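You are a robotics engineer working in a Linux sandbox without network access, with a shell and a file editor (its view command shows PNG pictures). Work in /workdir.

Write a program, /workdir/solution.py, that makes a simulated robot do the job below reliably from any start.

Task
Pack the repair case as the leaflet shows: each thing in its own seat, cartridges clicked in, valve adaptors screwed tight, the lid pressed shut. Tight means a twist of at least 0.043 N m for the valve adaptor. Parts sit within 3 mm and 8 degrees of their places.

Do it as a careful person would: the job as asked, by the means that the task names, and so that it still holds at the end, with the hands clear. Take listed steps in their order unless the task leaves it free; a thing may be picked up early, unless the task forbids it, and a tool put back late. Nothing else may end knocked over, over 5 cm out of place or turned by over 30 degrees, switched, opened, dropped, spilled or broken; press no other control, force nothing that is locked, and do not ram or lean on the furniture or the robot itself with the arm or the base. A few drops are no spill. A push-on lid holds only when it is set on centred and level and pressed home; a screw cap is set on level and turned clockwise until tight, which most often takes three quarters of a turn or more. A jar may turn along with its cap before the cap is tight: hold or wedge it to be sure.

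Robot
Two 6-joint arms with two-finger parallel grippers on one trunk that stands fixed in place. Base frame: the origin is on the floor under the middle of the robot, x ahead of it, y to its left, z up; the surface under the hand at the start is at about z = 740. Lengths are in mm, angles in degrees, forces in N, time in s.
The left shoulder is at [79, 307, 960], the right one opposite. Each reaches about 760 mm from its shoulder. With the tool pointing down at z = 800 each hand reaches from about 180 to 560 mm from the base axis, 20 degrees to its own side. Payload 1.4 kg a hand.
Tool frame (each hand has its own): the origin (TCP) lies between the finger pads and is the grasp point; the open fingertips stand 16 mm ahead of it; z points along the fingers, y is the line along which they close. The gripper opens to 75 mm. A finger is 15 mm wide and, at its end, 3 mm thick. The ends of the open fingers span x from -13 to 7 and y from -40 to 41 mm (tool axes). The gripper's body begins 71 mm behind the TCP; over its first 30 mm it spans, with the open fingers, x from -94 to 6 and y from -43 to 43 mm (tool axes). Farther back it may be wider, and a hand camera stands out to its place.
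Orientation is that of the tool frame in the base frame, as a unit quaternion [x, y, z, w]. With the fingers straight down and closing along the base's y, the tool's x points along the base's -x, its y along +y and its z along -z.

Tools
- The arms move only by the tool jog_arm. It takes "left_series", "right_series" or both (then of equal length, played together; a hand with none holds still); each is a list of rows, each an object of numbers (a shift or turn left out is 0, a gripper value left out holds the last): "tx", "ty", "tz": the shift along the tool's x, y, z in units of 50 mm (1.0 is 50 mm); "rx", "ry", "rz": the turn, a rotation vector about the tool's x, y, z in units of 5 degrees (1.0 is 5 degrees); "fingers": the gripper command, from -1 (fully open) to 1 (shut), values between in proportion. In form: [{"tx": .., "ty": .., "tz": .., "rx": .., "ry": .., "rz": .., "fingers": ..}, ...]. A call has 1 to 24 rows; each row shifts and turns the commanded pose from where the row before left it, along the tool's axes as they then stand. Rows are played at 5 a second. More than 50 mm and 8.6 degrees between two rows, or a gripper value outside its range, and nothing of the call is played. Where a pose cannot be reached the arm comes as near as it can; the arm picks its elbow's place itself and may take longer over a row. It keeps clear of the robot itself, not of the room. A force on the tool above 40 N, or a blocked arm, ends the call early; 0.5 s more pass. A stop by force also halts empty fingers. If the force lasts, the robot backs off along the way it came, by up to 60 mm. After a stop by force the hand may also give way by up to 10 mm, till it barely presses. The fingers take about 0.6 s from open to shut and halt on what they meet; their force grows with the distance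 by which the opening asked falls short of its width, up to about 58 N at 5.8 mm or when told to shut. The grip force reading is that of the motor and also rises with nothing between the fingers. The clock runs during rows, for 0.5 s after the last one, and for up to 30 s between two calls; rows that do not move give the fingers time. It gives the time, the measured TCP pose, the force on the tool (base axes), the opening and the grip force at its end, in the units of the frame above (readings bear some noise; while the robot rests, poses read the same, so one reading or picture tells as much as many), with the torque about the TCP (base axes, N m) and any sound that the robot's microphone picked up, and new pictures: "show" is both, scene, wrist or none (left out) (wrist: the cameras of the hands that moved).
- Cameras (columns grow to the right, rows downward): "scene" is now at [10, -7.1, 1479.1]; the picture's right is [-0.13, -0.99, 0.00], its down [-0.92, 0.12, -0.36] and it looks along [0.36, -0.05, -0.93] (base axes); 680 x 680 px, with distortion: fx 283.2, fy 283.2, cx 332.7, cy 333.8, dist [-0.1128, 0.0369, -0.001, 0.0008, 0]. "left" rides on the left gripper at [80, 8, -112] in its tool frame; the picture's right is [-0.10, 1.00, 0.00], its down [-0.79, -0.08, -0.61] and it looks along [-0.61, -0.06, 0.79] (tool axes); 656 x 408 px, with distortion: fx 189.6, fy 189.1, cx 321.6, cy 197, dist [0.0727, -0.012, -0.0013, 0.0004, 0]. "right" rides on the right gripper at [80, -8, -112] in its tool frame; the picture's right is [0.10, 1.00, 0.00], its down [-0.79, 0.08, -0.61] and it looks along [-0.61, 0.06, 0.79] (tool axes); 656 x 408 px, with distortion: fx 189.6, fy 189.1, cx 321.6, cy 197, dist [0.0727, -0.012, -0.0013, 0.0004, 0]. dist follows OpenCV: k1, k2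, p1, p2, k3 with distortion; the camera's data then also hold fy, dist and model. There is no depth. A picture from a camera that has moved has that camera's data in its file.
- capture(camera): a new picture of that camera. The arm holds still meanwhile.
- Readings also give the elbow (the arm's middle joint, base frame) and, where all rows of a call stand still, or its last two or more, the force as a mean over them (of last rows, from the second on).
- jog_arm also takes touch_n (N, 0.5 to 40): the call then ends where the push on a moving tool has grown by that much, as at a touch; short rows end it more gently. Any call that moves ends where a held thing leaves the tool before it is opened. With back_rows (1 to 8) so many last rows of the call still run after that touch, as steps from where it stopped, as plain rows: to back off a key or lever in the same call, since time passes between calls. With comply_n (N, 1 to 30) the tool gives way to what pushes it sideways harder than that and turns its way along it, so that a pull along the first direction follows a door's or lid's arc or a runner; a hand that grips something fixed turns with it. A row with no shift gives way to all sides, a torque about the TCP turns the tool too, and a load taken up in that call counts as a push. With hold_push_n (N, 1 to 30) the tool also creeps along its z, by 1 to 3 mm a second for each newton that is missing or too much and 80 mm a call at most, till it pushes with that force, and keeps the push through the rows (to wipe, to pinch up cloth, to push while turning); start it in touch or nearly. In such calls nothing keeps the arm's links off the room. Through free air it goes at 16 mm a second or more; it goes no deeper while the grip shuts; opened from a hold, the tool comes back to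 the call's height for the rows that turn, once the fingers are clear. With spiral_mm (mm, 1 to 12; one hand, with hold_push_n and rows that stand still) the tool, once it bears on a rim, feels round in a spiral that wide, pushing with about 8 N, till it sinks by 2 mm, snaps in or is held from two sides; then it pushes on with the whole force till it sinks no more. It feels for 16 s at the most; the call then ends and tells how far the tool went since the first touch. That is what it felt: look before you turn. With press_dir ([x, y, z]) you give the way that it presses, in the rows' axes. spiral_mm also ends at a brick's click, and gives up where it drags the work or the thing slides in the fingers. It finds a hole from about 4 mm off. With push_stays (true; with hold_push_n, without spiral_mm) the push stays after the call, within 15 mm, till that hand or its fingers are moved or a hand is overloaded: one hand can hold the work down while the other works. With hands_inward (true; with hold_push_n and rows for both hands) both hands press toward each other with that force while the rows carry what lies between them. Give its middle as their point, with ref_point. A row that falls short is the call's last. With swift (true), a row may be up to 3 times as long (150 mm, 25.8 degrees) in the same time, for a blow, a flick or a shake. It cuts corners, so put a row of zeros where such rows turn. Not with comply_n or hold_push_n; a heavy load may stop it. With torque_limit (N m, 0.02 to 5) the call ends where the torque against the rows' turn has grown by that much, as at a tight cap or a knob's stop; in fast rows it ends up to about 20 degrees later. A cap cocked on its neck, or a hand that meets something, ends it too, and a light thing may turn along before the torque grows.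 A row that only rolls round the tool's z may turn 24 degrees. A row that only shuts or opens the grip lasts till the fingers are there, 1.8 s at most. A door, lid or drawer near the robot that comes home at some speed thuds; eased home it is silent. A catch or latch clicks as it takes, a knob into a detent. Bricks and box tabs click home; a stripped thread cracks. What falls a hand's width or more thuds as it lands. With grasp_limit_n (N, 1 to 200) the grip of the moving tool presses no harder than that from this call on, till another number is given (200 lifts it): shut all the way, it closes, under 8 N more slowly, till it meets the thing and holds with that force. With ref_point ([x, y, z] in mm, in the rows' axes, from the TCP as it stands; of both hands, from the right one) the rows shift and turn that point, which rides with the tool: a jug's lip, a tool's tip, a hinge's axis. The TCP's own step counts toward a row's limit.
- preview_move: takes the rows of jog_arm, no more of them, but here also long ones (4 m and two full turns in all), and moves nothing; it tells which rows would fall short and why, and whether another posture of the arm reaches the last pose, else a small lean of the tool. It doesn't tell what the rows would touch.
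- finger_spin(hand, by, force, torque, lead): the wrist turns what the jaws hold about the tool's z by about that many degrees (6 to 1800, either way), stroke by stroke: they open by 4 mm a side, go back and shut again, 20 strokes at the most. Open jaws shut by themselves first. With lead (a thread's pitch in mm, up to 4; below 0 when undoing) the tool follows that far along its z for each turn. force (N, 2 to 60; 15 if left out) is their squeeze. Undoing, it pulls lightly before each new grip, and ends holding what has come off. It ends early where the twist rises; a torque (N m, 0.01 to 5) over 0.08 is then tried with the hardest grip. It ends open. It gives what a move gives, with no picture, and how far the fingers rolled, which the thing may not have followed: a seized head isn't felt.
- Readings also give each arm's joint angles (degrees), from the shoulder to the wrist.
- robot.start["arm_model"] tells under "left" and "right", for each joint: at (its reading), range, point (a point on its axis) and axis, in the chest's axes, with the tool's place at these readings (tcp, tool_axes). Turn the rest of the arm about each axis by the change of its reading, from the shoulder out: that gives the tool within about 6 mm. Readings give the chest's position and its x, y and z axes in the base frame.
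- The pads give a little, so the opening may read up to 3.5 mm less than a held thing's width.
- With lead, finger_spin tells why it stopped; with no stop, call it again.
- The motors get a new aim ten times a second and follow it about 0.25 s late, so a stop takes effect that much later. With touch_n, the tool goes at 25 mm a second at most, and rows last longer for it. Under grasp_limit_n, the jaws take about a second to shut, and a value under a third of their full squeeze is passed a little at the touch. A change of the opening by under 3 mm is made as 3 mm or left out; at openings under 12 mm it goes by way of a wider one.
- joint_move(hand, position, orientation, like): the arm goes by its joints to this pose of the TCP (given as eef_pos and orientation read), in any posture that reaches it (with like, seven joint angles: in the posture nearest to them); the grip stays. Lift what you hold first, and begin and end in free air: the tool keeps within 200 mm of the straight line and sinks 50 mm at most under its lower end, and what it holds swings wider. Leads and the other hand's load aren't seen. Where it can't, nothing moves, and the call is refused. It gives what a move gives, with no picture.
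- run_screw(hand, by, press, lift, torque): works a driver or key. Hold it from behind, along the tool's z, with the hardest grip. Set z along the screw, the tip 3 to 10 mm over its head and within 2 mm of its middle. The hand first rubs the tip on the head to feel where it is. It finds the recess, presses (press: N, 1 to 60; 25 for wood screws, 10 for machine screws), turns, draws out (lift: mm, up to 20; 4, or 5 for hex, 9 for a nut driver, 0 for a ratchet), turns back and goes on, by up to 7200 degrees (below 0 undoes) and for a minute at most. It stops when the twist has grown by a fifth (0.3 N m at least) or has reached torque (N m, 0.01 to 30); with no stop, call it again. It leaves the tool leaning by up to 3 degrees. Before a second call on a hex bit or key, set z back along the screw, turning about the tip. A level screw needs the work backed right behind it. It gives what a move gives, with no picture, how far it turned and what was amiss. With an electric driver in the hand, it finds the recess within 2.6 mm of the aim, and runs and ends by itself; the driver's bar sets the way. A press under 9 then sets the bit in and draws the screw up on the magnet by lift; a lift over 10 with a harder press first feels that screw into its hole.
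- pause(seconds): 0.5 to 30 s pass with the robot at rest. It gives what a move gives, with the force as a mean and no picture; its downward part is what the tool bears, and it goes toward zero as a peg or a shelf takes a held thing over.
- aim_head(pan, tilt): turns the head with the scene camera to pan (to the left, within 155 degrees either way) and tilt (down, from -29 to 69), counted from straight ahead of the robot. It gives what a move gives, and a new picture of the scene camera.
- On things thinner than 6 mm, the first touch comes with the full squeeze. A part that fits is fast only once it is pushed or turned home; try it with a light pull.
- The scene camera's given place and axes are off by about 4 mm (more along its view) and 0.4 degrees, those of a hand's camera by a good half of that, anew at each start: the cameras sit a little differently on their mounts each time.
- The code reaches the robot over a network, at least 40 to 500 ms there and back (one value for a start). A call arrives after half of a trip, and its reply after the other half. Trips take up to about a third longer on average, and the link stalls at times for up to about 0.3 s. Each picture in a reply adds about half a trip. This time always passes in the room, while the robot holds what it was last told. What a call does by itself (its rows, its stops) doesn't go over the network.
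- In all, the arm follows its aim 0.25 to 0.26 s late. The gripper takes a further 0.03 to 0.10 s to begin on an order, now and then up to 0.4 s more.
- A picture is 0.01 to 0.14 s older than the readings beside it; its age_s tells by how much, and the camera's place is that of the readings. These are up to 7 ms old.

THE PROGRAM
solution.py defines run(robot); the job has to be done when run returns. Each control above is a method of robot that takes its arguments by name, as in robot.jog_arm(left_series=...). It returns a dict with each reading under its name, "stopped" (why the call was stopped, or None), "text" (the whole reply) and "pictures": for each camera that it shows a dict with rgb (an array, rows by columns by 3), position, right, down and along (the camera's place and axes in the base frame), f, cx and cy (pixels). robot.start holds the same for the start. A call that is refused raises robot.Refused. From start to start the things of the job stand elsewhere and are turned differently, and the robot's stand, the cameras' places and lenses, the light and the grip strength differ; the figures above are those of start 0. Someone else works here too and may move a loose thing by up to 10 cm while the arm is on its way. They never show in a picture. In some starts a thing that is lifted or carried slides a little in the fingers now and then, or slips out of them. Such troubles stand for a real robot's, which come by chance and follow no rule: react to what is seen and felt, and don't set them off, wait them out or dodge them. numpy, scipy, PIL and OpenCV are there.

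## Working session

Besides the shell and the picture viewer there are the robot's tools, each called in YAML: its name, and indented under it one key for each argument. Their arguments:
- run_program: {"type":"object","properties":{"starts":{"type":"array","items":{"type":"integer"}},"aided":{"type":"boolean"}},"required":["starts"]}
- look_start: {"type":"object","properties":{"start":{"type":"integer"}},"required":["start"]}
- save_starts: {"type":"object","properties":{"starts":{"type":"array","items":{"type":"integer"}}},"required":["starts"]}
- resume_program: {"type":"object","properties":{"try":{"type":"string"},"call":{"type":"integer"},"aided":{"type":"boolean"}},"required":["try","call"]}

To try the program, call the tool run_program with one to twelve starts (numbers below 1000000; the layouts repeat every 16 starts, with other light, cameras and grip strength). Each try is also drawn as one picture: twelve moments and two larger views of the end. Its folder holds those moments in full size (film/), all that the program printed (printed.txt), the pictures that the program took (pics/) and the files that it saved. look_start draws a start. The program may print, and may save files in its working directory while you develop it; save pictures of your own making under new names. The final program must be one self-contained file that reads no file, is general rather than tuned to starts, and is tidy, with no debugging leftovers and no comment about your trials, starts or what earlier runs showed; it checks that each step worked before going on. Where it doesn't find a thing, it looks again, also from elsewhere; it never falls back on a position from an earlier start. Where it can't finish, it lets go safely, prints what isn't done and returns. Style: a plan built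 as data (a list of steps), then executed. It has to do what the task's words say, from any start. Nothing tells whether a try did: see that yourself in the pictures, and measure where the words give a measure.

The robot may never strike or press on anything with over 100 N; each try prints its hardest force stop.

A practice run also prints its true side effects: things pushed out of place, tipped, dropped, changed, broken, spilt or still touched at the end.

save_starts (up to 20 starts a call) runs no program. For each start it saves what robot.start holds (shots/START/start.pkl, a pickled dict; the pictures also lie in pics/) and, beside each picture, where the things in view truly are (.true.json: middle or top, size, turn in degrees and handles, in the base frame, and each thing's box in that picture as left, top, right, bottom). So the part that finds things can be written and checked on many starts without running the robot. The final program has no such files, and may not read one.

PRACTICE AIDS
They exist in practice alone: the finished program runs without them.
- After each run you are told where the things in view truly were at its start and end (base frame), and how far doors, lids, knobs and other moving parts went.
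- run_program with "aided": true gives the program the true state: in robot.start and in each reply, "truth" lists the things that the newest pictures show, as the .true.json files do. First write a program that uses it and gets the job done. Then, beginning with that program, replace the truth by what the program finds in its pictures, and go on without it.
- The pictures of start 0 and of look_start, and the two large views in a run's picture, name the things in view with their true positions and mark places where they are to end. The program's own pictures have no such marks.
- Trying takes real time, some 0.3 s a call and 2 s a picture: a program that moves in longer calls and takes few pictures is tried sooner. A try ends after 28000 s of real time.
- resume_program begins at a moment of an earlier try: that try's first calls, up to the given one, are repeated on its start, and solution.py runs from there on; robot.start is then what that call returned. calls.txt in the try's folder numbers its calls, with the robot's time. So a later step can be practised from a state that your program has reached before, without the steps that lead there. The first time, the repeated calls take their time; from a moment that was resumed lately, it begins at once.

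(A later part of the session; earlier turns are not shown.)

```bash
cd /workdir; cat src/m_hands.py
```

```text
# ---------------------------------------------------------------- taking and placing

FINE = (1.6, 1.0, 0.7)
LOOKOUTS = [(x, y) for x, ys in ((200, (120, 400, -400, -120)), (420, (-150, -450, 450, 150))) for y in ys]
SEARCH = [(0, 0), (0, 0), (0.9, 0), (-0.9, 0), (0, 0.9), (0, -0.9), (1.8, 0), (-1.8, 0)]


def meeting_point(sightings, height, height_spread, size):
    """The point that agrees best with some lines of sight, each from an eye to a measured point, and with a height."""
    normal = np.diag([0, 0, height_spread ** -2])
    pull = normal @ [0, 0, height]
    for (eye, point), spread in zip(sightings[::-1], (0.4, 1.0)):
        along = np.outer(point - eye, point - eye) / norm(point - eye) ** 2
        weight = (np.eye(3) - along) / spread ** 2 + along / (220 / size) ** 2
        normal, pull = normal + weight, pull + weight @ point
    return np.linalg.solve(normal, pull)


@dataclass
class Load:
    """A thing in the fingers: the tool's pose in its frame, where it lay, and where and how the hand's camera last measured it."""
    thing: Thing
    grasp: np.ndarray
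    opening: float
    origin: np.ndarray
    measured_at: np.ndarray = None
    imprint: Imprint = None

    @property
    def foot(self):
        return inverse(self.grasp)[:3, 3]

    def pose(self, tool):
        return tool @ inverse(self.grasp)


class Hands:
    """Moves of the two arms over the bench."""

    def __init__(self, robot):
        self.robot, self.bench = robot, Bench()
        self.arms = [Arm(robot, side) for side in SIGNS]

    def travel(self, arm, goal, pace=28.0):
        """Go up, across and down to a tool pose, with the other arm out of the way."""
        for other in self.arms:
            if other is not arm and not other.parked and not np.allclose(goal, parking(arm.side)):
                self.park(other)
        if not arm.in_step:
            arm.glide(shift(z=np.clip(BENCH_Z + 110 - arm.tool[2, 3], 0, 45)) @ arm.tool)
            arm.regain_step()
        arm.parked = False
        arm.recall_frame(goal[:3, 3])
        spots, load = [BODY_SPOTS, finger_spots(arm.opening)[::4]], arm.load
        if load:
            spots.append(carry(inverse(load.grasp), spots_on(load.thing.kind.bulk, 8)))
        joints = route(arm, goal, np.vstack(spots), self.bench.terrain(load and load.thing))
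        if joints is None:
            raise Trouble("there is no free way for the arm")
        self.check(arm, arm.follow(paced(arm.side, joints, pace)))

    def check(self, arm, played=True):
        if arm.load and arm.opening < 0.6 * arm.load.opening:
            raise Trouble(f"the {arm.load.thing.kind.name} has left the fingers")
        if not played:
            raise Trouble("the arm was stopped")

    def park(self, arm):
        if not arm.parked:
            self.travel(arm, parking(arm.side), 40)
            arm.parked = True

    def head_picture(self):
        """The bench from the head, with both arms out of the way."""
        for arm in self.arms:
            self.park(arm)
        picture = Picture(self.robot.aim_head(pan=0, tilt=60)["pictures"]["scene"])
        return picture.without([part.moved(arm.tool) for arm in self.arms for part in (PALM, fingers_mesh(arm.opening))], 7)

    def seek(self, kinds):
        """Look for things with the hands' cameras, first along the near edge where the head does not see."""
        bench, finds = self.bench, []
        for place in LOOKOUTS:
            arm, wanted = self.arms[int(place[1] < 0)], [kind for kind in bench.missing() if kind in kinds]
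            for tool in viewpoints(arm, np.array([*place, BENCH_Z]), bench.terrain(), 1) if wanted else []:
                arm.open_to(0)
                self.travel(arm, tool, 40)
                finds += bench.search(arm.look(), bench.loose()).things(wanted, place, 220)
                mark("seek", side=arm.side, camera=arm.tool @ arm.mount, tool=arm.tool, finds=[(find.thing.kind.name, round(find.likeness, 2), find.thing.centre.round().tolist()) for find in finds])
                bench.adopt([find for find in finds if find.likeness > 0.88])
        bench.adopt(finds)

    def calibrate(self):
        """Look at the empty case from many postures, to learn how the arms and their cameras truly stand."""
        def view_of_case(arm):
            picture = arm.look()
            start = slide(picture, paint_case, picture.view_of(bench.case), 3, 45)
            return match(picture, paint_case, start, [30, 30, 30, 5, 5, 5], (4, 3, 2, *FINE))

        bench, sightings, mounts, first = self.bench, [], {arm: arm.mount for arm in self.arms}, self.bench.case
        for arm in self.arms:
            for number, tool in enumerate(viewpoints(arm, bench.case[:3, 3], bench.terrain(), 6)):
                self.travel(arm, tool, 40)
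                if number == 0:
                    mounts[arm] = arm.mount = find_mount(arm)
                    posture, sways = arm.joints, []
                    for way in (1, -1, 1):
                        arm.follow(posture - np.outer([1, 2, 2, 2, 1, 0], way * (USUAL_PLAY > 0)))
                        view = view_of_case(arm).view
                        sways.append((arm.readings + arm.offsets, way, view))
                    arm.play = fit_play(arm, sways)
                    arm.slack = -arm.play / 2
                    mark("play", play=arm.play * 10, sways=sways)
                found = view_of_case(arm)
                if found.score > 0.5:
                    sightings.append((arm, arm.joints - arm.offsets, found.view))
                    bench.case = fit_arms(self.arms, sightings, mounts, first)

    def sight_case(self, arm):
        """Measure the case in a hand's picture; it also shows how high and level the hand truly is."""
        bench, picture = self.bench, arm.look()
        if arm.load:
            arm.load.thing.pose = arm.load.pose(arm.tool)
        clear = picture.without(bench.meshes(), 3)
        focus = shift(*np.clip(carry(inverse(bench.case), arm.tool[:3, 3])[:2], np.negative(CASE_HALF), CASE_HALF))
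        view = picture.view_of(bench.case)
        found = match(clear, paint_case, view, [8, 8, 6, 1.5, 1.5, 3], (3.0, *FINE))
        for reach in (30, 80):
            if found.score < 0.6:
                wide = match(clear, paint_case, slide(clear, paint_case, view, 4, reach), [30, 30, 10, 3, 3, 10], (6, 4, 3, 2, *FINE))
                found = wide if wide.score > found.score + 0.03 else found
        mark("case", score=found.score, change=to_six(inverse(focus) @ inverse(view) @ found.view @ focus))
        if found.score < 0.45:
            raise Trouble("the case is not where it was")
        seen = picture.camera @ found.view
        level = shift(*(seen @ focus)[:2, 3], BENCH_Z) @ turn_z(yaw_of(seen)) @ inverse(focus)
        arm.correct(level @ inverse(seen))
        picture.camera = arm.tool @ arm.mount
        bench.move_case(level)
        return picture

    def backdrop(self, picture):
        """What the picture would show of the empty case."""
        image = picture.rgb.copy()
        drawing = paint_case(picture, picture.view_of(self.bench.case), 2)
        if drawing is not None:
            inside = drawing.cover > 0.5
            image[drawing.window][inside] = cv2.GaussianBlur(drawing.colour, (0, 0), 0.4)[inside]
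            image[drawing.window][~inside] = BENCH_COLOUR
        return image

    def sight_load(self, arm, slipped=False):
        """Measure, over the bare bench, how the held thing sits in the fingers."""
        load, whole = arm.load, arm.look()
        kind, picture = load.thing.kind, whole.without(self.bench.meshes(load.thing), 0)
        guess, across = load.pose(arm.tool), turn_z(yaw_of(arm.tool, 1) - 90)[:3, :3]
        turning = 0.01 if kind.spins == ROUND else 0.5
        found, score = measured(picture, kind.mesh, guess, [2, 0.7, 3 if slipped else 0.6, 0.7, 2.5, turning], FINE, across)
        if slipped or score < 0.55:
            wide = measured(picture, kind.mesh, guess, [5, 1, 5, 2, 20, turning], (3, 2.2, *FINE), across, 12)
            found, score = wide if wide[1] > score + 0.06 else (found, score)
        mark("load", side=arm.side, kind=kind.name, guess=guess, found=found, score=score, camera=picture.camera, tool=arm.tool)
        if score < 0.3 and not slipped:
            found = guess
        elif score < 0.3:
            raise Trouble(f"the {kind.name} does not show in the fingers")
        load.thing.pose, load.grasp, load.measured_at = found, inverse(found) @ arm.tool, arm.tool
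        load.imprint = Imprint(whole, load.thing.mesh)

    def sight_thing(self, arm, thing, widely):
        """The line of sight to a thing on the bench, whose pose is brought up to date. Widely, it may lie any way nearby."""
        def fit(guess):
            spread = [15, 15, 8, 0.05, 0.05, 0.01 if guess.round else 12]
            return measured(picture, kind.mesh, guess.pose, spread, (2.5, *FINE), reach=40 if widely and guess is thing else 8)

        kind, picture, guesses = thing.kind, arm.look().without(self.bench.meshes(thing), 0), [thing]
        if widely:
            guesses += [find.thing for find in self.bench.search(picture).things([kind], thing.centre, 90)]
            guesses += [guess.turned(180) for guess in guesses if not guess.round and len(kind.spins) != 2]
        fits = list(map(fit, guesses))
        found, score = max(fits, key=lambda each: each[1] - norm((carry(each[0], kind.centre) - thing.centre)[:2]) / 400)
        mark("thing", side=arm.side, kind=kind.name, guess=thing.pose, found=found, score=score, camera=picture.camera, tool=arm.tool, scores=[round(f[1], 2) for f in fits])
        if score < 0.45:
            raise Trouble(f"the {kind.name} is not where it was")
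        sighting = picture.camera[:3, 3], carry(found, kind.centre)
        height = BENCH_Z + carry(kind.rests()[int(lean_of(found) > 45)], kind.centre)[2]
        centre = meeting_point([sighting], height, 2.5, kind.span)
        thing.pose = shift(*(centre - sighting[1])[:2], height - sighting[1][2]) @ found
        return sighting

    def take(self, arm, thing, tool, finely):
        """Look at a thing, feel for the bench beside it, and close the fingers on it: finely at the height that its seat
        asks for, else down at the bench. Tells whether it was where it was thought."""
        kind, grasp, before = thing.kind, inverse(thing.pose) @ tool, thing.pose
        terrain, width, low = self.bench.terrain(thing), float(kind.width_for(grasp)), grounded(tool, kind.width, kind.ledge)
        opening = next((width + more for more in (30, 22, 16) if terrain.room(carry(low, finger_spots(width + more + 8)), True) > -1),
                       width + 12)
        arm.open_to(opening)
        self.travel(arm, shift(z=HOVER) @ low)
        sightings = [self.sight_thing(arm, thing, True)]
        spin = min(turn_z(np.array(kind.spins)), key=lambda spin: norm(to_six(inverse(before) @ thing.pose @ spin)[3:]))
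        thing.pose = thing.pose @ spin
        change = to_six(inverse(before) @ thing.pose)
        if norm(change[:3]) > 25 or norm(change[3:]) > 12:
            return False
        self.check(arm, arm.glide(arm.raised(grounded(thing.pose @ grasp, opening, kind.ledge), 11), 5))
        if not arm.touch_down(PINCH, arm.tip_height - kind.ledge):
            raise Trouble("the fingers did not find the bench")
        rise = np.array([0, 0, kind.ledge - arm.tip_height])
        arm.correct(pose(rise))
        sightings = [(eye + rise, point + rise) for eye, point in sightings]
        thing.pose = pose(meeting_point(sightings, thing.centre[2], 0.4, kind.span) - thing.centre) @ thing.pose
        mark("touch", rise=rise[2], side=arm.side, elbow=arm.joints[2], lean=lean_of(arm.tool @ DOWN), finely=finely)
        sightings.append(self.sight_thing(arm, thing, False))
        centre = meeting_point(sightings, thing.centre[2], 0.4, kind.span)
        arm.correct(shift(z=thing.centre[2] - centre[2]))
        thing.pose = shift(*(centre - thing.centre)[:2]) @ thing.pose
        tool = thing.pose @ grasp if finely else grounded(thing.pose @ grasp, opening, kind.ledge)
        if finely:
            arm.trim(PINCH, carry(tool, PINCH), yaw_of(tool, 1), aside=0.7, high=1.3)
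            if kind.ribbed:
                width = 8.0
                arm.open_to(12.5)
                arm.touch_down(PINCH, 2.5)
        elif norm((carry(arm.tool, PINCH) - carry(tool, PINCH))[:2]) > 2.5:
            arm.sink(PINCH, -10)
            arm.trim(PINCH, carry(tool, PINCH), yaw_of(tool, 1), aside=1.5)
            arm.touch_down(PINCH, arm.tip_height - kind.ledge)
        arm.shut(kind.grip)
        self.hold(arm, thing, width)
        if finely:
            self.sight_load(arm)
        return True

    def hold(self, arm, thing, width):
        """Note that the fingers have drawn a thing to their middle and squared it, and lift it."""
        kind, heading, pinch = thing.kind, yaw_of(arm.tool, 1), carry(arm.tool, PINCH)
        mark("shut", opening=arm.opening, off=(inverse(thing.pose) @ arm.tool @ pose(PINCH))[:2, 3], tips=arm.tip_height)
        if not 0.4 * width < arm.opening < width + 3:
            arm.open_to(kind.width + 20)
            raise Trouble(f"the fingers missed the {kind.name}")
        if kind.spins != ROUND or lean_of(thing.pose) > 45:
            heading -= wrapped(heading - yaw_of(thing.pose, 1), 90)
        squaring = cv2.Rodrigues(np.cross(turn_z(heading)[:3, 0], arm.tool[:3, 1]))[0]
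        squared = pose(pinch, squaring) @ pose(-pinch) @ thing.pose
        aside = carry(inverse(arm.tool) @ squared, kind.centre)[1]
        arm.load, thing.seat = Load(thing, inverse(squared) @ arm.tool @ shift(y=aside), arm.opening, thing.pose), None
        above = shift(z=32) @ arm.tool
        self.check(arm, arm.sink(PINCH, -9) and arm.glide(above))

    def let_go(self, arm, more=8.0):
        thing = arm.load.thing
        thing.pose = arm.load.pose(arm.tool) if thing.seat is None else self.bench.case @ thing.seat
        arm.open_to(arm.opening + more)
        arm.load = None
        arm.glide(shift(z=HOVER) @ arm.tool, 2.5)
        return thing

    def set_down(self, arm, tool, rest):
        """Stand the held thing on the bench, from a tool pose that leaves it resting as given."""
        load, thing = arm.load, arm.load.thing
        held = np.vstack([carry(inverse(load.grasp), thing.kind.outline), finger_spots(arm.opening)])
        tool = shift(z=-lowest(tool, held)) @ tool
        self.travel(arm, arm.raised(tool, 18))
        arm.touch_down(load.foot, lowest(arm.tool, held))
        self.check(arm)
        arm.correct(shift(z=-lowest(arm.tool, held)))
        self.let_go(arm, 18)
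        lying = lean_of(rest) > 45
        turn = 0.0 if thing.kind.spins == ROUND and not lying else wrapped(yaw_of(thing.pose, 2 * lying) - yaw_of(rest, 2 * lying))
        centre = carry(rest, thing.kind.centre)
        thing.pose = shift(*thing.centre[:2]) @ turn_z(turn) @ shift(*-centre[:2]) @ rest

    def gap(self, arm, mouth):
        """How high the held thing's lowest point is over a pose in the case."""
        return carry(inverse(self.bench.case @ mouth) @ arm.load.pose(arm.tool), arm.load.thing.kind.outline)[:, 2].min()

    def still_held(self, arm, picture):
        load = arm.load
        mark("held", side=arm.side, kind=load.thing.kind.name, found=load.pose(arm.tool), camera=picture.camera, case=self.bench.case,
             likeness=load.imprint.likeness(picture))
        return load.thing.kind is LID or load.imprint.fits(picture)

    def line_up(self, arm, mouth, offset):
        """Bring the held thing to where the shoulder alone takes it into the mouth of its seat. Tells whether it has stayed in the fingers as it was."""
        load, kind = arm.load, arm.load.thing.kind
        for _ in range(10):
            if not self.still_held(arm, self.sight_case(arm)):
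                return False
            target = self.bench.case @ mouth
            goal = target[:3, 3] + turn_z(yaw_of(arm.tool))[:3, :2] @ offset
            heading = None if kind.spins == ROUND else yaw_of(target @ load.grasp, 1)
            change = arm.change_to(load.foot, goal, heading)
            landing = inverse(target) @ load.pose(arm.tool_at(arm.joints + change))
            uneven = np.abs(landing[2, :2]) @ kind.size[:2]
            rough = not 1.5 < self.gap(arm, mouth) < 20 or np.abs(change[3:5]).max() > 2.5 or uneven > max(2.5, kind.size[0] / 45) or lean_of(landing) > 3
            mark("over", gap=self.gap(arm, mouth), change=change * [1, 1, 1, 4.2, 2.9, 1], lean=lean_of(landing), rough=rough)
            if rough:
                self.check(arm, arm.glide(arm.raised(target @ load.grasp, 10), 2.5))
            if arm.trim(load.foot, goal, heading) < 0.9 and not rough:
                return True
        raise Trouble(f"the {kind.name} cannot be brought over its seat")

    def mouth_for(self, arm, seat):
        """The held thing's pose in the case where it enters its seat, turned as suits the arm best."""
        load, kind, terrain = arm.load, arm.load.thing.kind, self.bench.terrain(arm.load.thing)
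        place, spins = self.bench.case @ seat, turn_z(np.array(kind.spins))
        cost = seat_costs(arm, kind, place, load.grasp, terrain, leeway=2.5)
        if kind is ADAPTOR:
            cost -= np.minimum(stroke_steps(arm, place @ spins @ load.grasp, terrain), 10) / 2
        if np.isinf(cost).all():
            raise Trouble(f"the {kind.name} cannot get to its seat as it is held")
        return seat @ spins[cost.argmin()] @ shift(z=kind.rim)

    def insert(self, arm, seat, presses=()):
        """Bring the held thing over its seat by the hand's camera and lower it in, then press harder and harder till it snaps."""
        bench, load, kind = self.bench, arm.load, arm.load.thing.kind
        mouth = None
        for offset in SEARCH:
            if mouth is None:
                mouth = self.mouth_for(arm, seat)
                if kind is LID:
                    self.travel(arm, shift(z=45) @ bench.case @ mouth @ load.grasp)
                    self.sight_case(arm)
                    self.check(arm, arm.glide(arm.raised(bench.case @ mouth @ load.grasp, 12)))
                else:
                    self.travel(arm, arm.raised(bench.case @ mouth @ load.grasp, 15))
            if self.line_up(arm, mouth, offset):
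                entry = min(kind.rim, 4.5)
                self.check(arm, arm.sink(load.foot, self.gap(arm, mouth) + entry, kind.rim - entry + 1, firmly=True))
                picture = self.sight_case(arm)
                gap = self.gap(arm, mouth)
                mark("sunk", elbow=arm.joints[2], lean=lean_of(arm.tool @ DOWN), gap=gap, off=to_six(inverse(bench.case @ mouth) @ load.pose(arm.tool)))
                unmoved = self.still_held(arm, picture)
                if unmoved and gap < -0.6 * kind.rim and (not presses or any(arm.press(PINCH, force) for force in presses)):
                    load.thing.seat = mouth @ shift(z=-kind.rim)
                    return
                if unmoved and abs(gap) < 2.5:
                    ray = load.thing.centre - picture.camera[:3, 3]
                    load.grasp = inverse(pose(-gap * ray / ray[2]) @ load.pose(arm.tool)) @ arm.tool
                arm.sink(load.foot, min(gap, 0) - 11)
                if unmoved:
                    continue
            self.travel(arm, load.measured_at)
            self.sight_load(arm, slipped=True)
            mouth = None
        raise Trouble(f"the {kind.name} does not go into its seat")

    def sight_packed(self, arm, thing):
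        """How far a packed thing is from its seat, in a hand's picture, and how well it shows there."""
        picture = self.sight_case(arm).without(self.bench.meshes(thing), 0)
        found, score = measured(picture, thing.kind.mesh, thing.pose, [3, 3, 3, 0.05, 0.05, 0.01], FINE, backdrop=self.backdrop(picture))
        mark("packed", side=arm.side, kind=thing.kind.name, camera=picture.camera, tool=arm.tool, case=self.bench.case, found=found, score=score, off=(inverse(thing.pose) @ found)[:3, 3])
        return norm((found - thing.pose)[:3, 3]), score

    def close_on_case(self, arm, grasp, opening, force):
        """Close the fingers on something that is fast to the case, at a tool pose in the case's frame."""
        arm.open_to(opening)
        self.travel(arm, shift(z=28) @ self.bench.case @ grasp)
        self.sight_case(arm)
        self.check(arm, arm.glide(arm.raised(self.bench.case @ grasp, 14)))
        self.sight_case(arm)
        goal = carry(self.bench.case @ grasp, PINCH)
        arm.trim(PINCH, goal, aside=0.8)
        self.check(arm, arm.sink(PINCH, carry(arm.tool, PINCH)[2] - goal[2]))
        arm.shut(force)
        mark("closed", opening=arm.opening, off=carry(arm.tool, PINCH) - goal)

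    def draw_back(self, arm):
        """Open the fingers a little and lift them clear."""
        arm.open_to(arm.opening + 9)
        arm.glide(shift(z=HOVER) @ arm.tool, 3)

    def drag_case(self, arm, grasp, goal):
        """Pinch the case's wall and slide the case to a goal."""
        bench = self.bench
        self.close_on_case(arm, grasp, 15, 45)
        if not 0.3 < arm.opening < 6:
            raise Trouble("the fingers missed the case's wall")
        for legs in range(math.ceil(norm((goal - bench.case)[:3, 3]) / 80), 0, -1):
            bench.move_case(between(bench.case, goal, 1 / legs))
            self.check(arm, arm.glide(bench.case @ grasp, 6))
            self.sight_case(arm)
        self.draw_back(arm)

    def draw_in(self, pull, thing):
        """Set a fingertip on a thing and slide it along. Tells whether it was where it was thought."""
        arm, before = pull.arm, thing.centre
        arm.open_to(FULL_OPENING)
        self.travel(arm, pose(-0.25 * (pull.tool[:3, 2] * [100, 100, 0] - [0, 0, 160])) @ pull.tool)
        sightings = [self.sight_thing(arm, thing, True)]
        if norm(thing.centre - before) > 35:
            return False
        for height in (16, 9):
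            self.check(arm, arm.glide(arm.raised(pose(thing.centre - before) @ pull.tool, height)))
            sightings.append(self.sight_thing(arm, thing, False))
            centre = meeting_point(sightings, thing.centre[2], 6, thing.kind.span)
            rise = np.array([0, 0, thing.centre[2] - centre[2]])
            arm.correct(pose(rise))
            sightings = [(eye + rise, point + rise) for eye, point in sightings]
            thing.pose = pose(centre + rise - thing.centre) @ thing.pose
            mark("pin", rise=rise[2], joints=arm.joints)
        goal = carry(pose(thing.centre - before) @ pull.tool, pull.tip)
        arm.trim(pull.tip, goal, aside=1.5)
        arm.touch_down(pull.tip, carry(arm.tool, pull.tip)[2] - goal[2])
        mark("rest", off=carry(arm.tool, pull.tip) - goal, side=arm.side, kind=thing.kind.name, camera=arm.look().camera, found=thing.pose, score=1)
        arm.glide(pose(pull.way) @ arm.tool, 4, (pull.tip, [0, 0, -5]))
        thing.pose = pose(pull.way) @ thing.pose
        mark("pulled", off=carry(arm.tool, pull.tip) - goal - pull.way, side=arm.side, kind=thing.kind.name, camera=arm.look().camera, found=thing.pose, score=1)
        arm.glide(shift(z=HOVER) @ arm.tool)
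        return True

    def twist(self, arm, stud, steps):
        """Turn the held adaptor clockwise by so many steps. Tells whether the case turned along with it."""
        bench = self.bench
        for left in range(steps, 0, -2):
            axis, before, angle = pose(carry(bench.case, stud)), yaw_of(bench.case), -ROUND[1] * min(left, 2)
            turned = axis @ turn_z(angle) @ inverse(axis) @ arm.tool
            level = pose(turned[:3, 3]) @ turn_z(yaw_of(turned) - 180) @ DOWN
            self.check(arm, arm.glide(shift(z=-0.5) @ level, 10))
            told = arm.reply["text"]
            picture = self.sight_case(arm)
            mark("twist", by=angle, case_turn=wrapped(yaw_of(bench.case) - before), slid=norm(carry(bench.case, stud) - axis[:3, 3]), tips=arm.tip_height, opening=arm.opening, j6=arm.joints[5],
                 heard=[line for line in told.split("\n") if "heard" in line], side=arm.side, kind=ADAPTOR.name, camera=picture.camera, found=bench.case @ pose(stud), score=1)
            if wrapped(yaw_of(bench.case) - before) < -5:
                return True
        return False

    def screw_tight(self, thing, force=ADAPTOR.grip, strokes=12):
        """Turn an adaptor on its stud, stroke by stroke, till the case turns along with it."""
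        stud, spins = thing.seat[:3, 3], turn_z(np.array(ROUND))
        for _ in range(strokes):
            terrain, holder = self.bench.terrain(thing), next((arm for arm in self.arms if arm.load), None)
            if holder:
                axis = pose(thing.centre)
                arm, holder.load = holder, None
                steps = stroke_steps(arm, axis @ spins @ inverse(axis) @ arm.tool, terrain)[0]
            else:
                grasps = shift(*stud[:2], SCREW_TIPS + 15) @ spins @ DOWN @ shift(-PINCH[0])
                runs = np.array([stroke_steps(arm, self.bench.case @ grasps, terrain) for arm in self.arms])
                which, start = np.unravel_index(runs.argmax(), runs.shape)
                arm, steps = self.arms[which], runs.max()
                if steps < 2:
                    raise Trouble("no hand has room to turn the valve adaptor")
                self.close_on_case(arm, grasps[start], ADAPTOR.width + 10, force)
            if not 0.7 * ADAPTOR.width < arm.opening < ADAPTOR.width + 2:
                raise Trouble("the fingers missed the valve adaptor on its stud")
            tight = self.twist(arm, stud, steps)
            self.draw_back(arm)
            if tight:
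                return arm
        raise Trouble("the valve adaptor does not get tight")
```

```bash
cd /workdir; cat src/n_plan.py src/k_grasp.py src/k_reach.py
```

```text
# ---------------------------------------------------------------- the job

ATTEMPTS = 6
PRESSES = (12, 20, 27, 33, 38)


class Packer:
    """The steps of the job, each of which may be begun again after a trouble."""

    def __init__(self, robot):
        self.hands = Hands(robot)
        self.bench, self.arms = self.hands.bench, self.hands.arms
        self.shunned, self.last_grasp = [], None

    def look_round(self):
        picture = self.hands.head_picture()
        self.bench.survey(picture)
        self.bench.update(picture)
        self.hands.calibrate()
        self.hands.seek(self.bench.missing())

    def bring_case_near(self):
        bench, goal = self.bench, place_for_case(self.bench)
        way = np.vstack([carry(between(bench.case, goal, share), CASE_SPOTS * [1.05, 1.08, 1]) for share in np.linspace(0.2, 1, 5)])
        mark("goal", change=to_six(inverse(bench.case) @ goal)[[0, 1, 5]], place=goal[:2, 3])
        for _ in range(4):
            if norm(to_six(inverse(bench.case) @ goal) * [1, 1, 1, 1, 1, 2.5]) < 18:
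                return
            self.clear(way, None, goal)
            self.hands.drag_case(*plan_drag(self.arms, bench, goal))
        raise Trouble("the case does not come near")

    def clear(self, points, spared, case):
        """Move the things aside that are in the way of some points."""
        for _ in range(12):
            things = [thing for thing in self.bench.in_the_way(points) if thing is not spared]
            if not things:
                return
            moves = [(self.plan(thing, case @ thing.kind.seats[0], kept_free=points), thing) for thing in things]
            move, thing = min(moves, key=lambda each: each[0].cost if each[0] else np.inf)
            if move is None:
                self.draw_near(thing, spared)
            else:
                self.make(move, thing)
        raise Trouble("things stay in the way")

    def plan(self, thing, place, kept_free=(), terrain=None):
        """A thing's next move toward a place, or aside if some points are to be kept free."""
        bench = self.bench
        terrain = terrain or bench.terrain(thing)
        seating = seating_costs(self.arms, thing.kind, place, Terrain(bench.fixtures, []) if len(kept_free) else terrain)
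        spots = bench.free_spots(thing, terrain, place[:3, 3], kept_free)
        return plan_move(self.arms, thing, place, seating, terrain, spots, self.shunned, aside=len(kept_free) > 0)

    def make(self, move, thing):
        """Make a move. Tells whether the thing is now held, ready for its seat."""
        mark("plan", kind=thing.kind.name, cost=move.cost, side=move.arm.side, direct=move.leave is None, tilt=lean_of(move.take @ DOWN))
        self.last_grasp = move.arm, move.take
        taken = self.hands.take(move.arm, thing, move.take, finely=move.leave is None)
        if taken and move.leave is not None:
            self.hands.set_down(move.arm, move.leave, move.rest)
        return move.arm.load is not None

    def draw_near(self, thing, spared=None):
        """Slide a thing that no hand can take toward where one can."""
        pulls = [pull for pull in (plan_pull(arm, self.bench, thing) for arm in self.arms) if pull]
        if not pulls:
            raise Trouble(f"the {thing.kind.name} is out of reach")
        pull = min(pulls, key=lambda each: each.cost)
        mark("pull", kind=thing.kind.name, cost=pull.cost, side=pull.arm.side, tilt=lean_of(pull.tool @ DOWN), way=pull.way[:2], elbow=pull.arm.solve(pull.tool)[2])
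        if spared is None:
            self.clear(pull.sweep(thing), thing, self.bench.case)
        if self.hands.draw_in(pull, thing):
            self.bench.update(self.hands.head_picture())

    def make_way(self, thing, place):
        """Deal with what keeps a thing from its seat: the case's place, its neighbours or its own place."""
        bench = self.bench
        bare = bench.terrain(*bench.loose())
        if np.isinf(seating_costs(self.arms, thing.kind, place, bare)).all():
            return self.bring_case_near()
        move = self.plan(thing, place, terrain=bare)
        points = carry(move.take, np.vstack([BODY_SPOTS, finger_spots(thing.kind.width + 12)])) if move else ()
        if move and any(other is not thing for other in bench.in_the_way(points)):
            return self.clear(points, thing, bench.case)
        return self.draw_near(thing)

    def fetch(self, kind, seat):
        """Get a thing of a kind into a hand, held as its seat asks. Returns the arm."""
        bench = self.bench
        for _ in range(12):
            if not bench.loose(kind):
                raise Trouble(f"the {kind.name} does not show")
            moves = [(self.plan(thing, bench.case @ seat), thing) for thing in bench.loose(kind)]
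            move, thing = min(moves, key=lambda each: each[0].cost if each[0] else 1000 + reaches(each[1].centre).min())
            if move is None:
                self.make_way(thing, bench.case @ seat)
            elif self.make(move, thing):
                return move.arm
        raise Trouble(f"the {kind.name} does not come to hand")

    def packed(self, kind, seat):
        return next((thing for thing in self.bench.things
                     if thing.kind is kind and thing.seat is not None and norm((thing.seat - seat)[:3, 3]) < 1), None)

    def lay(self, name, number, presses=()):
        kind = KINDS[name]
        if not self.packed(kind, kind.seats[number]):
            arm = self.fetch(kind, kind.seats[number])
            self.hands.insert(arm, kind.seats[number], presses)
            self.hands.sight_packed(arm, self.hands.let_go(arm))

    def click_in(self, name, number):
        self.lay(name, number, PRESSES)

    def screw_on(self, name, number):
        kind, seat = KINDS[name], KINDS[name].seats[number]
        if not self.packed(kind, seat):
            self.hands.insert(self.fetch(kind, seat), seat)
        thing = self.packed(kind, seat)
        self.hands.sight_packed(self.hands.screw_tight(thing), thing)

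    def stand_clear(self):
        self.hands.head_picture()

    def let_go_safely(self):
        """Put what a hand holds back where it lay, and open the hands."""
        for arm in self.arms:
            load = arm.load
            if load and load.thing.seat is None and arm.opening > 0.6 * load.opening:
                try:
                    self.hands.set_down(arm, load.origin @ load.grasp, load.origin)
                except Trouble as trouble:
                    print(f"While putting back the {load.thing.kind.name}: {trouble}")
            arm.load = None
            if not arm.parked:
                self.hands.draw_back(arm)

    def recover(self, step):
        """Free the hands, and see anew where things are."""
        self.shunned += [self.last_grasp] * bool(self.last_grasp)
        self.let_go_safely()
        for arm in self.arms:
            arm.local_frames.clear()
        if step.action is not Packer.look_round:
            picture = self.hands.head_picture()
            self.bench.follow_case(picture)
            self.bench.update(picture)
            self.hands.seek([kind for kind in self.bench.missing()])

    def carry_out(self, step):
        """Do a step, beginning again after each trouble. Tells whether it got done."""
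        self.shunned, self.last_grasp = [], None
        mark("begin", kind=step.text)
        for attempt in range(ATTEMPTS):
            try:
                if attempt:
                    self.recover(step)
                step.action(self, *step.arguments)
                return True
            except Trouble as trouble:
                mark("trouble", why=str(trouble))
                print(f"{step.text}: {trouble}")
        return False


@dataclass
class Step:
    text: str
    action: object
    arguments: tuple = ()


def steps_for(verb, action, *names):
    """One step for each seat of the named kinds."""
    return [Step(f"{verb} {name}" + f" {number + 1}" * (len(KINDS[name].seats) > 1), action, (name, number))
            for name in names for number in range(len(KINDS[name].seats))]


PLAN = [
    Step("look round", Packer.look_round),
    Step("bring the case near", Packer.bring_case_near),
    *steps_for("lay in", Packer.lay, "green lever", "yellow lever", "blue lever"),
    *steps_for("click in", Packer.click_in, "cartridge"),
    *steps_for("lay in", Packer.lay, "spoke key", "patch tin", "rim tape", "brake pad"),
    *steps_for("screw on", Packer.screw_on, "valve adaptor"),
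    *steps_for("stand in", Packer.lay, "lamp cell", "inflator head", "chalk", "glue pot"),
    *steps_for("press on", Packer.click_in, "lid"),
    Step("stand clear", Packer.stand_clear),
]


def run(robot):
    packer = Packer(robot)
    for number, step in enumerate(PLAN):
        if not packer.carry_out(step):
            packer.let_go_safely()
            print("Not done: " + ", ".join(left.text for left in PLAN[number:]))
            return
    print("The case is packed and shut.")
# ---------------------------------------------------------------- choosing grasps

PINCH = np.array([-1.0, 0.0, 7.5])
TILT_STEP = 7.5
RELAY_COST = 6.0
HOVER = 42.0


def grasps_of(kind):
    """Tool poses in a thing's frame, in rows of growing tilt, and what each costs."""
    steps = 18 if kind.topples else 7
    along, side = np.array(kind.holds).T[..., None]
    tilt = TILT_STEP * np.arange(-steps, steps + 1)
    grasps = shift(along) @ turn_z(side) @ turn_y(-tilt) @ DOWN @ pose(-PINCH)
    tips = carry(grasps, FINGER_SPOTS)[..., 2].min(-1)
    height = np.where(np.abs(tilt) < 55, kind.tips - tips, kind.tips + 5)
    return shift(z=height) @ grasps, np.abs(along) / 12 + 2 * (side == 90) + 0 * tilt


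def grounded(tools, opening, ledge):
    """Tool poses raised or lowered till the fingertips touch the bench, or a ledge over it."""
    return shift(z=ledge - lowest(tools, finger_spots(opening))) @ tools


def rated(arm, tools, opening, terrain, leeway=0.0):
    """How awkward tool poses are for an arm, for rough and for fine work: infinite where it does not get there or meets something.

    A stretched arm trembles.
    """
    cost = np.full((2, *tools.shape[:-2]), np.inf)
    fit = (tools[..., 2, 2] < -0.6) & (np.abs(tools[..., 2, 1]) < 0.2)
    slack = np.minimum(*(joint_room(arm.solve(shift(z=z) @ tools[fit])) for z in (0, HOVER))) + leeway
    fit[fit], slack = slack > 3.5, slack[slack > 3.5]
    body, elbow = terrain.room(carry(tools[fit], BODY_SPOTS)) + leeway, arm.solve(tools[fit])[:, 2]
    opening = np.broadcast_to(opening, fit.shape)[fit]
    snug, wide = (terrain.room(carry(tools[fit], finger_spots(opening + more)), tight=True) + 0.5 for more in (0, 8))
    rough = lean_of(tools[fit] @ DOWN) / 12 + 16 / slack + 25 / np.maximum(body, 2) + 1.5 * (wide < 0) - np.minimum(snug, 0)
    rough = np.where((body > 2) & (snug > -1.5 - 3 * leeway), rough + (np.maximum(52 - elbow, 0) / 12) ** 2, np.inf)
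    cost[:, fit] = rough, rough + (np.maximum(62 - elbow, 0) / 6) ** 2
    return cost


def seat_costs(arm, kind, place, grasps, terrain, leeway=0.0):
    """How awkward it is to hold a thing in its seat, for each of its spins."""
    tools = place @ turn_z(np.reshape(kind.spins, (-1,) + (1,) * (grasps.ndim - 2))) @ grasps
    lean = lean_of(tools @ DOWN)
    cost = rated(arm, tools, kind.width_for(grasps) + 5, terrain, leeway)[1] + (lean / 14) ** 2
    return np.where((kind is ADAPTOR) & (lean > 1 + 2 * leeway), np.inf, cost)


def seating_costs(arms, kind, place, terrain):
    """How awkward each grasp is for each arm at a seat."""
    return np.array([seat_costs(arm, kind, place, grasps_of(kind)[0], terrain).min(0) for arm in arms])


@dataclass
class Move:
    """Where an arm takes a thing and, unless it goes straight to its seat, where the tool sets it down and how it then rests."""
    cost: float
    arm: Arm
    take: np.ndarray
    leave: np.ndarray = None
    rest: np.ndarray = None


def plan_move(arms, thing, place, seating, terrain, spots, shunned=(), aside=False):
    """The next move on the cheapest way of a thing to its seat, by way of free spots if need be or if it is to go aside."""
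    kind = thing.kind
    grasps, grasp_cost = grasps_of(kind)
    spins, widths = turn_z(np.reshape(kind.spins, (-1, 1, 1))), kind.width_for(grasps)

    def table(arm, rest):
        tools = grounded(rest @ spins @ grasps, kind.width, kind.ledge)
        cost = rated(arm, tools, widths + 12, terrain) + grasp_cost
        for other, tool in shunned:
            apart = to_six(inverse(tool) @ tools.reshape(-1, 4, 4)).reshape(*cost.shape[1:], 6)
            cost += 7 * (other is arm) * (norm(apart[..., :3]) < 30) * (norm(apart[..., 3:]) < 25)
        return cost.min(1), cost.argmin(1)

    def tables(rest):
        return map(np.array, zip(*(table(arm, rest) for arm in arms)))

    onward = np.stack([np.full_like(seating, np.inf), seating], 1)
    taking, take_spins = tables(thing.pose)
    rests = [shift(*spot, BENCH_Z) @ turn_z(yaw) @ rest for spot in spots for way, rest in enumerate(kind.rests())
             for yaw in range(0, 360 // (2 if len(kind.spins) == 2 else 1), 30 if way or kind.spins != ROUND else 360)]
    if rests and (aside or (taking + onward).min() > seating.min() + RELAY_COST + 3):
        costs, rest_spins = map(np.array, zip(*map(tables, rests)))
        leans = np.arange(-2, 3) if kind is ADAPTOR else np.arange(-1, 2) if kind.topples else np.arange(1)
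        tilts = np.clip(np.arange(costs.shape[-1])[:, None] + leans, 0, costs.shape[-1] - 1)
        detour = np.array([norm(rest[:2, 3] - thing.pose[:2, 3]) + norm(rest[:2, 3] - place[:2, 3]) for rest in rests]) / 400
        leaving = costs[:, :, 0][..., tilts] + 0.8 * np.abs(leans) + RELAY_COST + detour[:, None, None, None, None]
        for _ in range(3):
            by_way = leaving + (costs + onward).min((1, 2, 3, 4))[:, None, None, None, None]
            onward[:, 0] = by_way.min((0, 4))
    total = taking + onward + np.reshape([0, np.inf if aside else 0], (2, 1, 1))
    if np.isinf(total.min()):
        return None
    which, direct, hold, tilt = best = np.unravel_index(total.argmin(), total.shape)
    move = Move(total[best], arms[which], thing.pose @ spins[take_spins[best], 0, 0] @ grasps[hold, tilt])
    if not direct:
        rest, lean = np.unravel_index(by_way[:, which, hold, tilt].argmin(), (len(rests), len(leans)))
        tilt, move.rest = tilts[tilt, lean], rests[rest]
        move.leave = move.rest @ spins[rest_spins[rest, which, 0, hold, tilt], 0, 0] @ grasps[hold, tilt]
    return move


# ---------------------------------------------------------------- bringing things within reach

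CASE_SPOTS = spots_on(CASE_SHELL.only(CASE_SHELL.normals[:, 2] > 0.5), 16) - [0, 0, 8]
RIM_SPOTS = CASE_SPOTS[(np.abs(CASE_SPOTS[:, :2]) > np.subtract(CASE_HALF, 8)).any(1)]
SCREW_TIPS = 15.5


def reaches(points):
    """How far points are from each arm's base."""
    return np.array([norm(points[..., :2] - arm_base(side)[:2]) for side in SIGNS])


def place_for_case(bench):
    """Where the case serves the arms best, counting what it takes to drag it there."""
    here = np.append(bench.case[:2, 3], yaw_of(bench.case))
    steps = np.vstack([np.zeros(3), np.mgrid[260:600:15, -360:361:15, -24:25:12].reshape(3, -1).T - here * [1, 1, 0]])
    x, y, yaw = np.moveaxis(here + np.linspace(0.2, 1, 5)[:, None, None] * steps, -1, 0)
    ways = shift(x, y, BENCH_Z) @ turn_z(yaw)
    sound = cv2.erode(np.uint8(bench.firm & (bench.fixtures == 0)), disc(6))
    cost = np.where(on_map(sound, carry(ways[-1], RIM_SPOTS)).all(1), 5 + norm(steps * [1, 1, 2.5]) / 50, np.inf)
    cost[(on_map(bench.fixtures, carry(ways, RIM_SPOTS[::3])) > 0).any((0, 2))] = np.inf
    for thing in bench.loose():
        inside = np.abs(carry(inverse(ways), spots_on(thing.bulk, 60))[..., :2]) < np.add(CASE_HALF, 20)
        cost += inside.all(3).any((0, 2)) * (40 if thing.kind is LID else 4.5)
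    cost[0] = 0
    for kind in KINDS.values():
        for thing, seat in zip(bench.loose(kind), kind.seats[::-1]):
            places = carry(ways[-1], seat[None, :3, 3])[:, 0]
            easy = {ADAPTOR: 425, LID: 480}.get(kind, 450)
            seating = (np.maximum(reaches(places) - easy, 0) / 35) ** 2 + (np.maximum(245 - places[:, 0], 0) / 12) ** 2
            cost += (seating + np.minimum((np.maximum(reaches(thing.centre) - 470, 0) / 60) ** 2, RELAY_COST)[:, None]).min(0)
    return ways[-1, cost.argmin()]


def wall_grasps():
    """Tool poses in the case's frame that pinch its wall."""
    x, y = np.subtract(CASE_HALF, WALL_THICK / 2)
    places = [shift(along, side * y) for side in (-1, 1) for along in range(-120, 121, 20)]
    places += [shift(side * x, along) @ turn_z(90) for side in (-1, 1) for along in range(-60, 61, 20)]
    tools = np.array([place @ turn_z(side) @ turn_y(tilt) @ DOWN @ pose(-PINCH)
                      for place in places for side in (0, 180) for tilt in range(-40, 41, 10)])
    return shift(z=FLOOR + 1.5 - carry(tools, FINGER_SPOTS)[..., 2].min(-1)) @ tools


def plan_drag(arms, bench, goal):
    """An arm, a grasp of the case's wall, and how far toward a goal they get the case."""
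    grasps, terrain, bare = wall_grasps(), bench.terrain(), Terrain(bench.fixtures, [])
    for end in (between(bench.case, goal, share) for share in (1, 0.6, 0.3)):
        costs = np.array([rated(arm, bench.case @ grasps, 13, terrain)[0]
                          + sum(rated(arm, between(bench.case, end, share) @ grasps, 4, bare)[0] for share in (0.5, 1)) / 2
                          for arm in arms])
        if np.isfinite(costs).any():
            which, grasp = np.unravel_index(costs.argmin(), costs.shape)
            return arms[which], grasps[grasp], end
    raise Trouble("no hand can take hold of the case")


@dataclass
class Pull:
    """A fingertip, the tool's pose with it on top of a thing, and the way that it then draws the thing."""
    cost: float
    arm: Arm
    tip: np.ndarray
    tool: np.ndarray
    way: np.ndarray

    def sweep(self, thing):
        """Points that the hand and the thing pass through."""
        points = np.vstack([carry(self.tool, BODY_SPOTS), carry(self.tool, finger_spots(FULL_OPENING)[::3]), spots_on(thing.bulk, 12)])
        return (points + np.linspace(0, 1, 8)[:, None, None] * self.way).reshape(-1, 3)


def plan_pull(arm, bench, thing):
    """The best way for an arm to draw a thing toward its easy reach with one fingertip, or None."""
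    size, base = thing.kind.size, arm_base(arm.side)
    places = carry(thing.pose, np.unique(np.mgrid[-1:2, -1:2, :1].reshape(3, -1).T * 0.26 * size * (size > 60), axis=0) + thing.kind.middle)
    places[:, 2] = BENCH_Z + on_map(Terrain(0 * bench.fixtures, [thing.bulk]).tight, places)
    outward = angle_of(*(thing.centre - base)[1::-1])
    heading, tilt, roll = np.array(list(itertools.product(outward + np.arange(-180, 180, 12), range(0, 77, 4), (-90, 90)))).T
    tips = np.column_stack([0 * roll, np.sign(roll) * (FULL_OPENING / 2 + 2.8), 0 * roll + 11])
    turns = turn_z(heading) @ turn_y(-tilt) @ DOWN @ turn_z(roll)
    tips[:, 1] *= -np.sign(turns[:, 2, 1] * tips[:, 1] + 1e-9)
    tools = pose(places)[:, None] @ turns @ pose(-tips)
    terrain = Terrain(bench.fixtures, [CASE_MESH.moved(bench.case)])
    cost = strain(arm, tools, terrain)
    pulls = []
    for direction, length in itertools.product(range(0, 360, 20), (50, 90, 130)):
        way = turn_z(direction)[:3, 0] * length
        end = thing.centre + way
        awkward = max(norm((end - base)[:2]) - 450, 0) / 12 + max(260 - end[0], 0) / 6
        spots = spots_on(thing.bulk, 12) + np.multiply.outer([0.5, 1], way)[:, None]
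        if awkward < max(norm((thing.centre - base)[:2]) - 450, 0) / 12 + max(260 - thing.centre[0], 0) / 6 - 2 \
                and on_map(bench.firm, spots).all() and not on_map(terrain.tight, spots).any():
            lead = (places - thing.centre)[:, :2] @ way[:2] / length
            skew = (norm((places - thing.centre)[:, :2]) - lead) / 12
            total = cost + skew[:, None] + awkward
            total[np.isfinite(total)] += strain(arm, pose(way) @ tools[np.isfinite(total)], terrain) / 2
            best = np.unravel_index(total.argmin(), total.shape)
            pull = Pull(total[best], arm, tips[best[1]], tools[best], way)
            pull.cost += 4.5 * sum(other is not thing for other in bench.in_the_way(pull.sweep(thing)))
            pulls.append(pull)
    return min((pull for pull in pulls if np.isfinite(pull.cost)), key=lambda pull: pull.cost, default=None)


def strain(arm, tools, terrain):
    """How awkward tool poses are with the fingers wide open, at any lean."""
    joints = arm.solve(tools)
    slack, cost = joint_room(joints), np.full(tools.shape[:-2], np.inf)
    fit = slack > 3
    body = terrain.room(carry(tools[fit], BODY_SPOTS))
    cost[fit] = np.where(body > 4, lean_of(tools[fit] @ DOWN) / 15 + 16 / slack[fit] + 25 / np.maximum(body, 4), np.inf)
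    return cost


def stroke_steps(arm, tools, terrain):
    """For vertical tool poses all round, at growing headings, how many clockwise steps the arm can take from each."""
    fit = np.isfinite(rated(arm, tools, ADAPTOR.width + 9, terrain, 2.5)[0]) & (arm.solve(tools)[:, 2] > 40)
    fit &= joint_room(arm.solve(tools)) > 5
    return np.cumprod([np.roll(fit, step) for step in range(len(tools))], axis=0).sum(0) - 1
```

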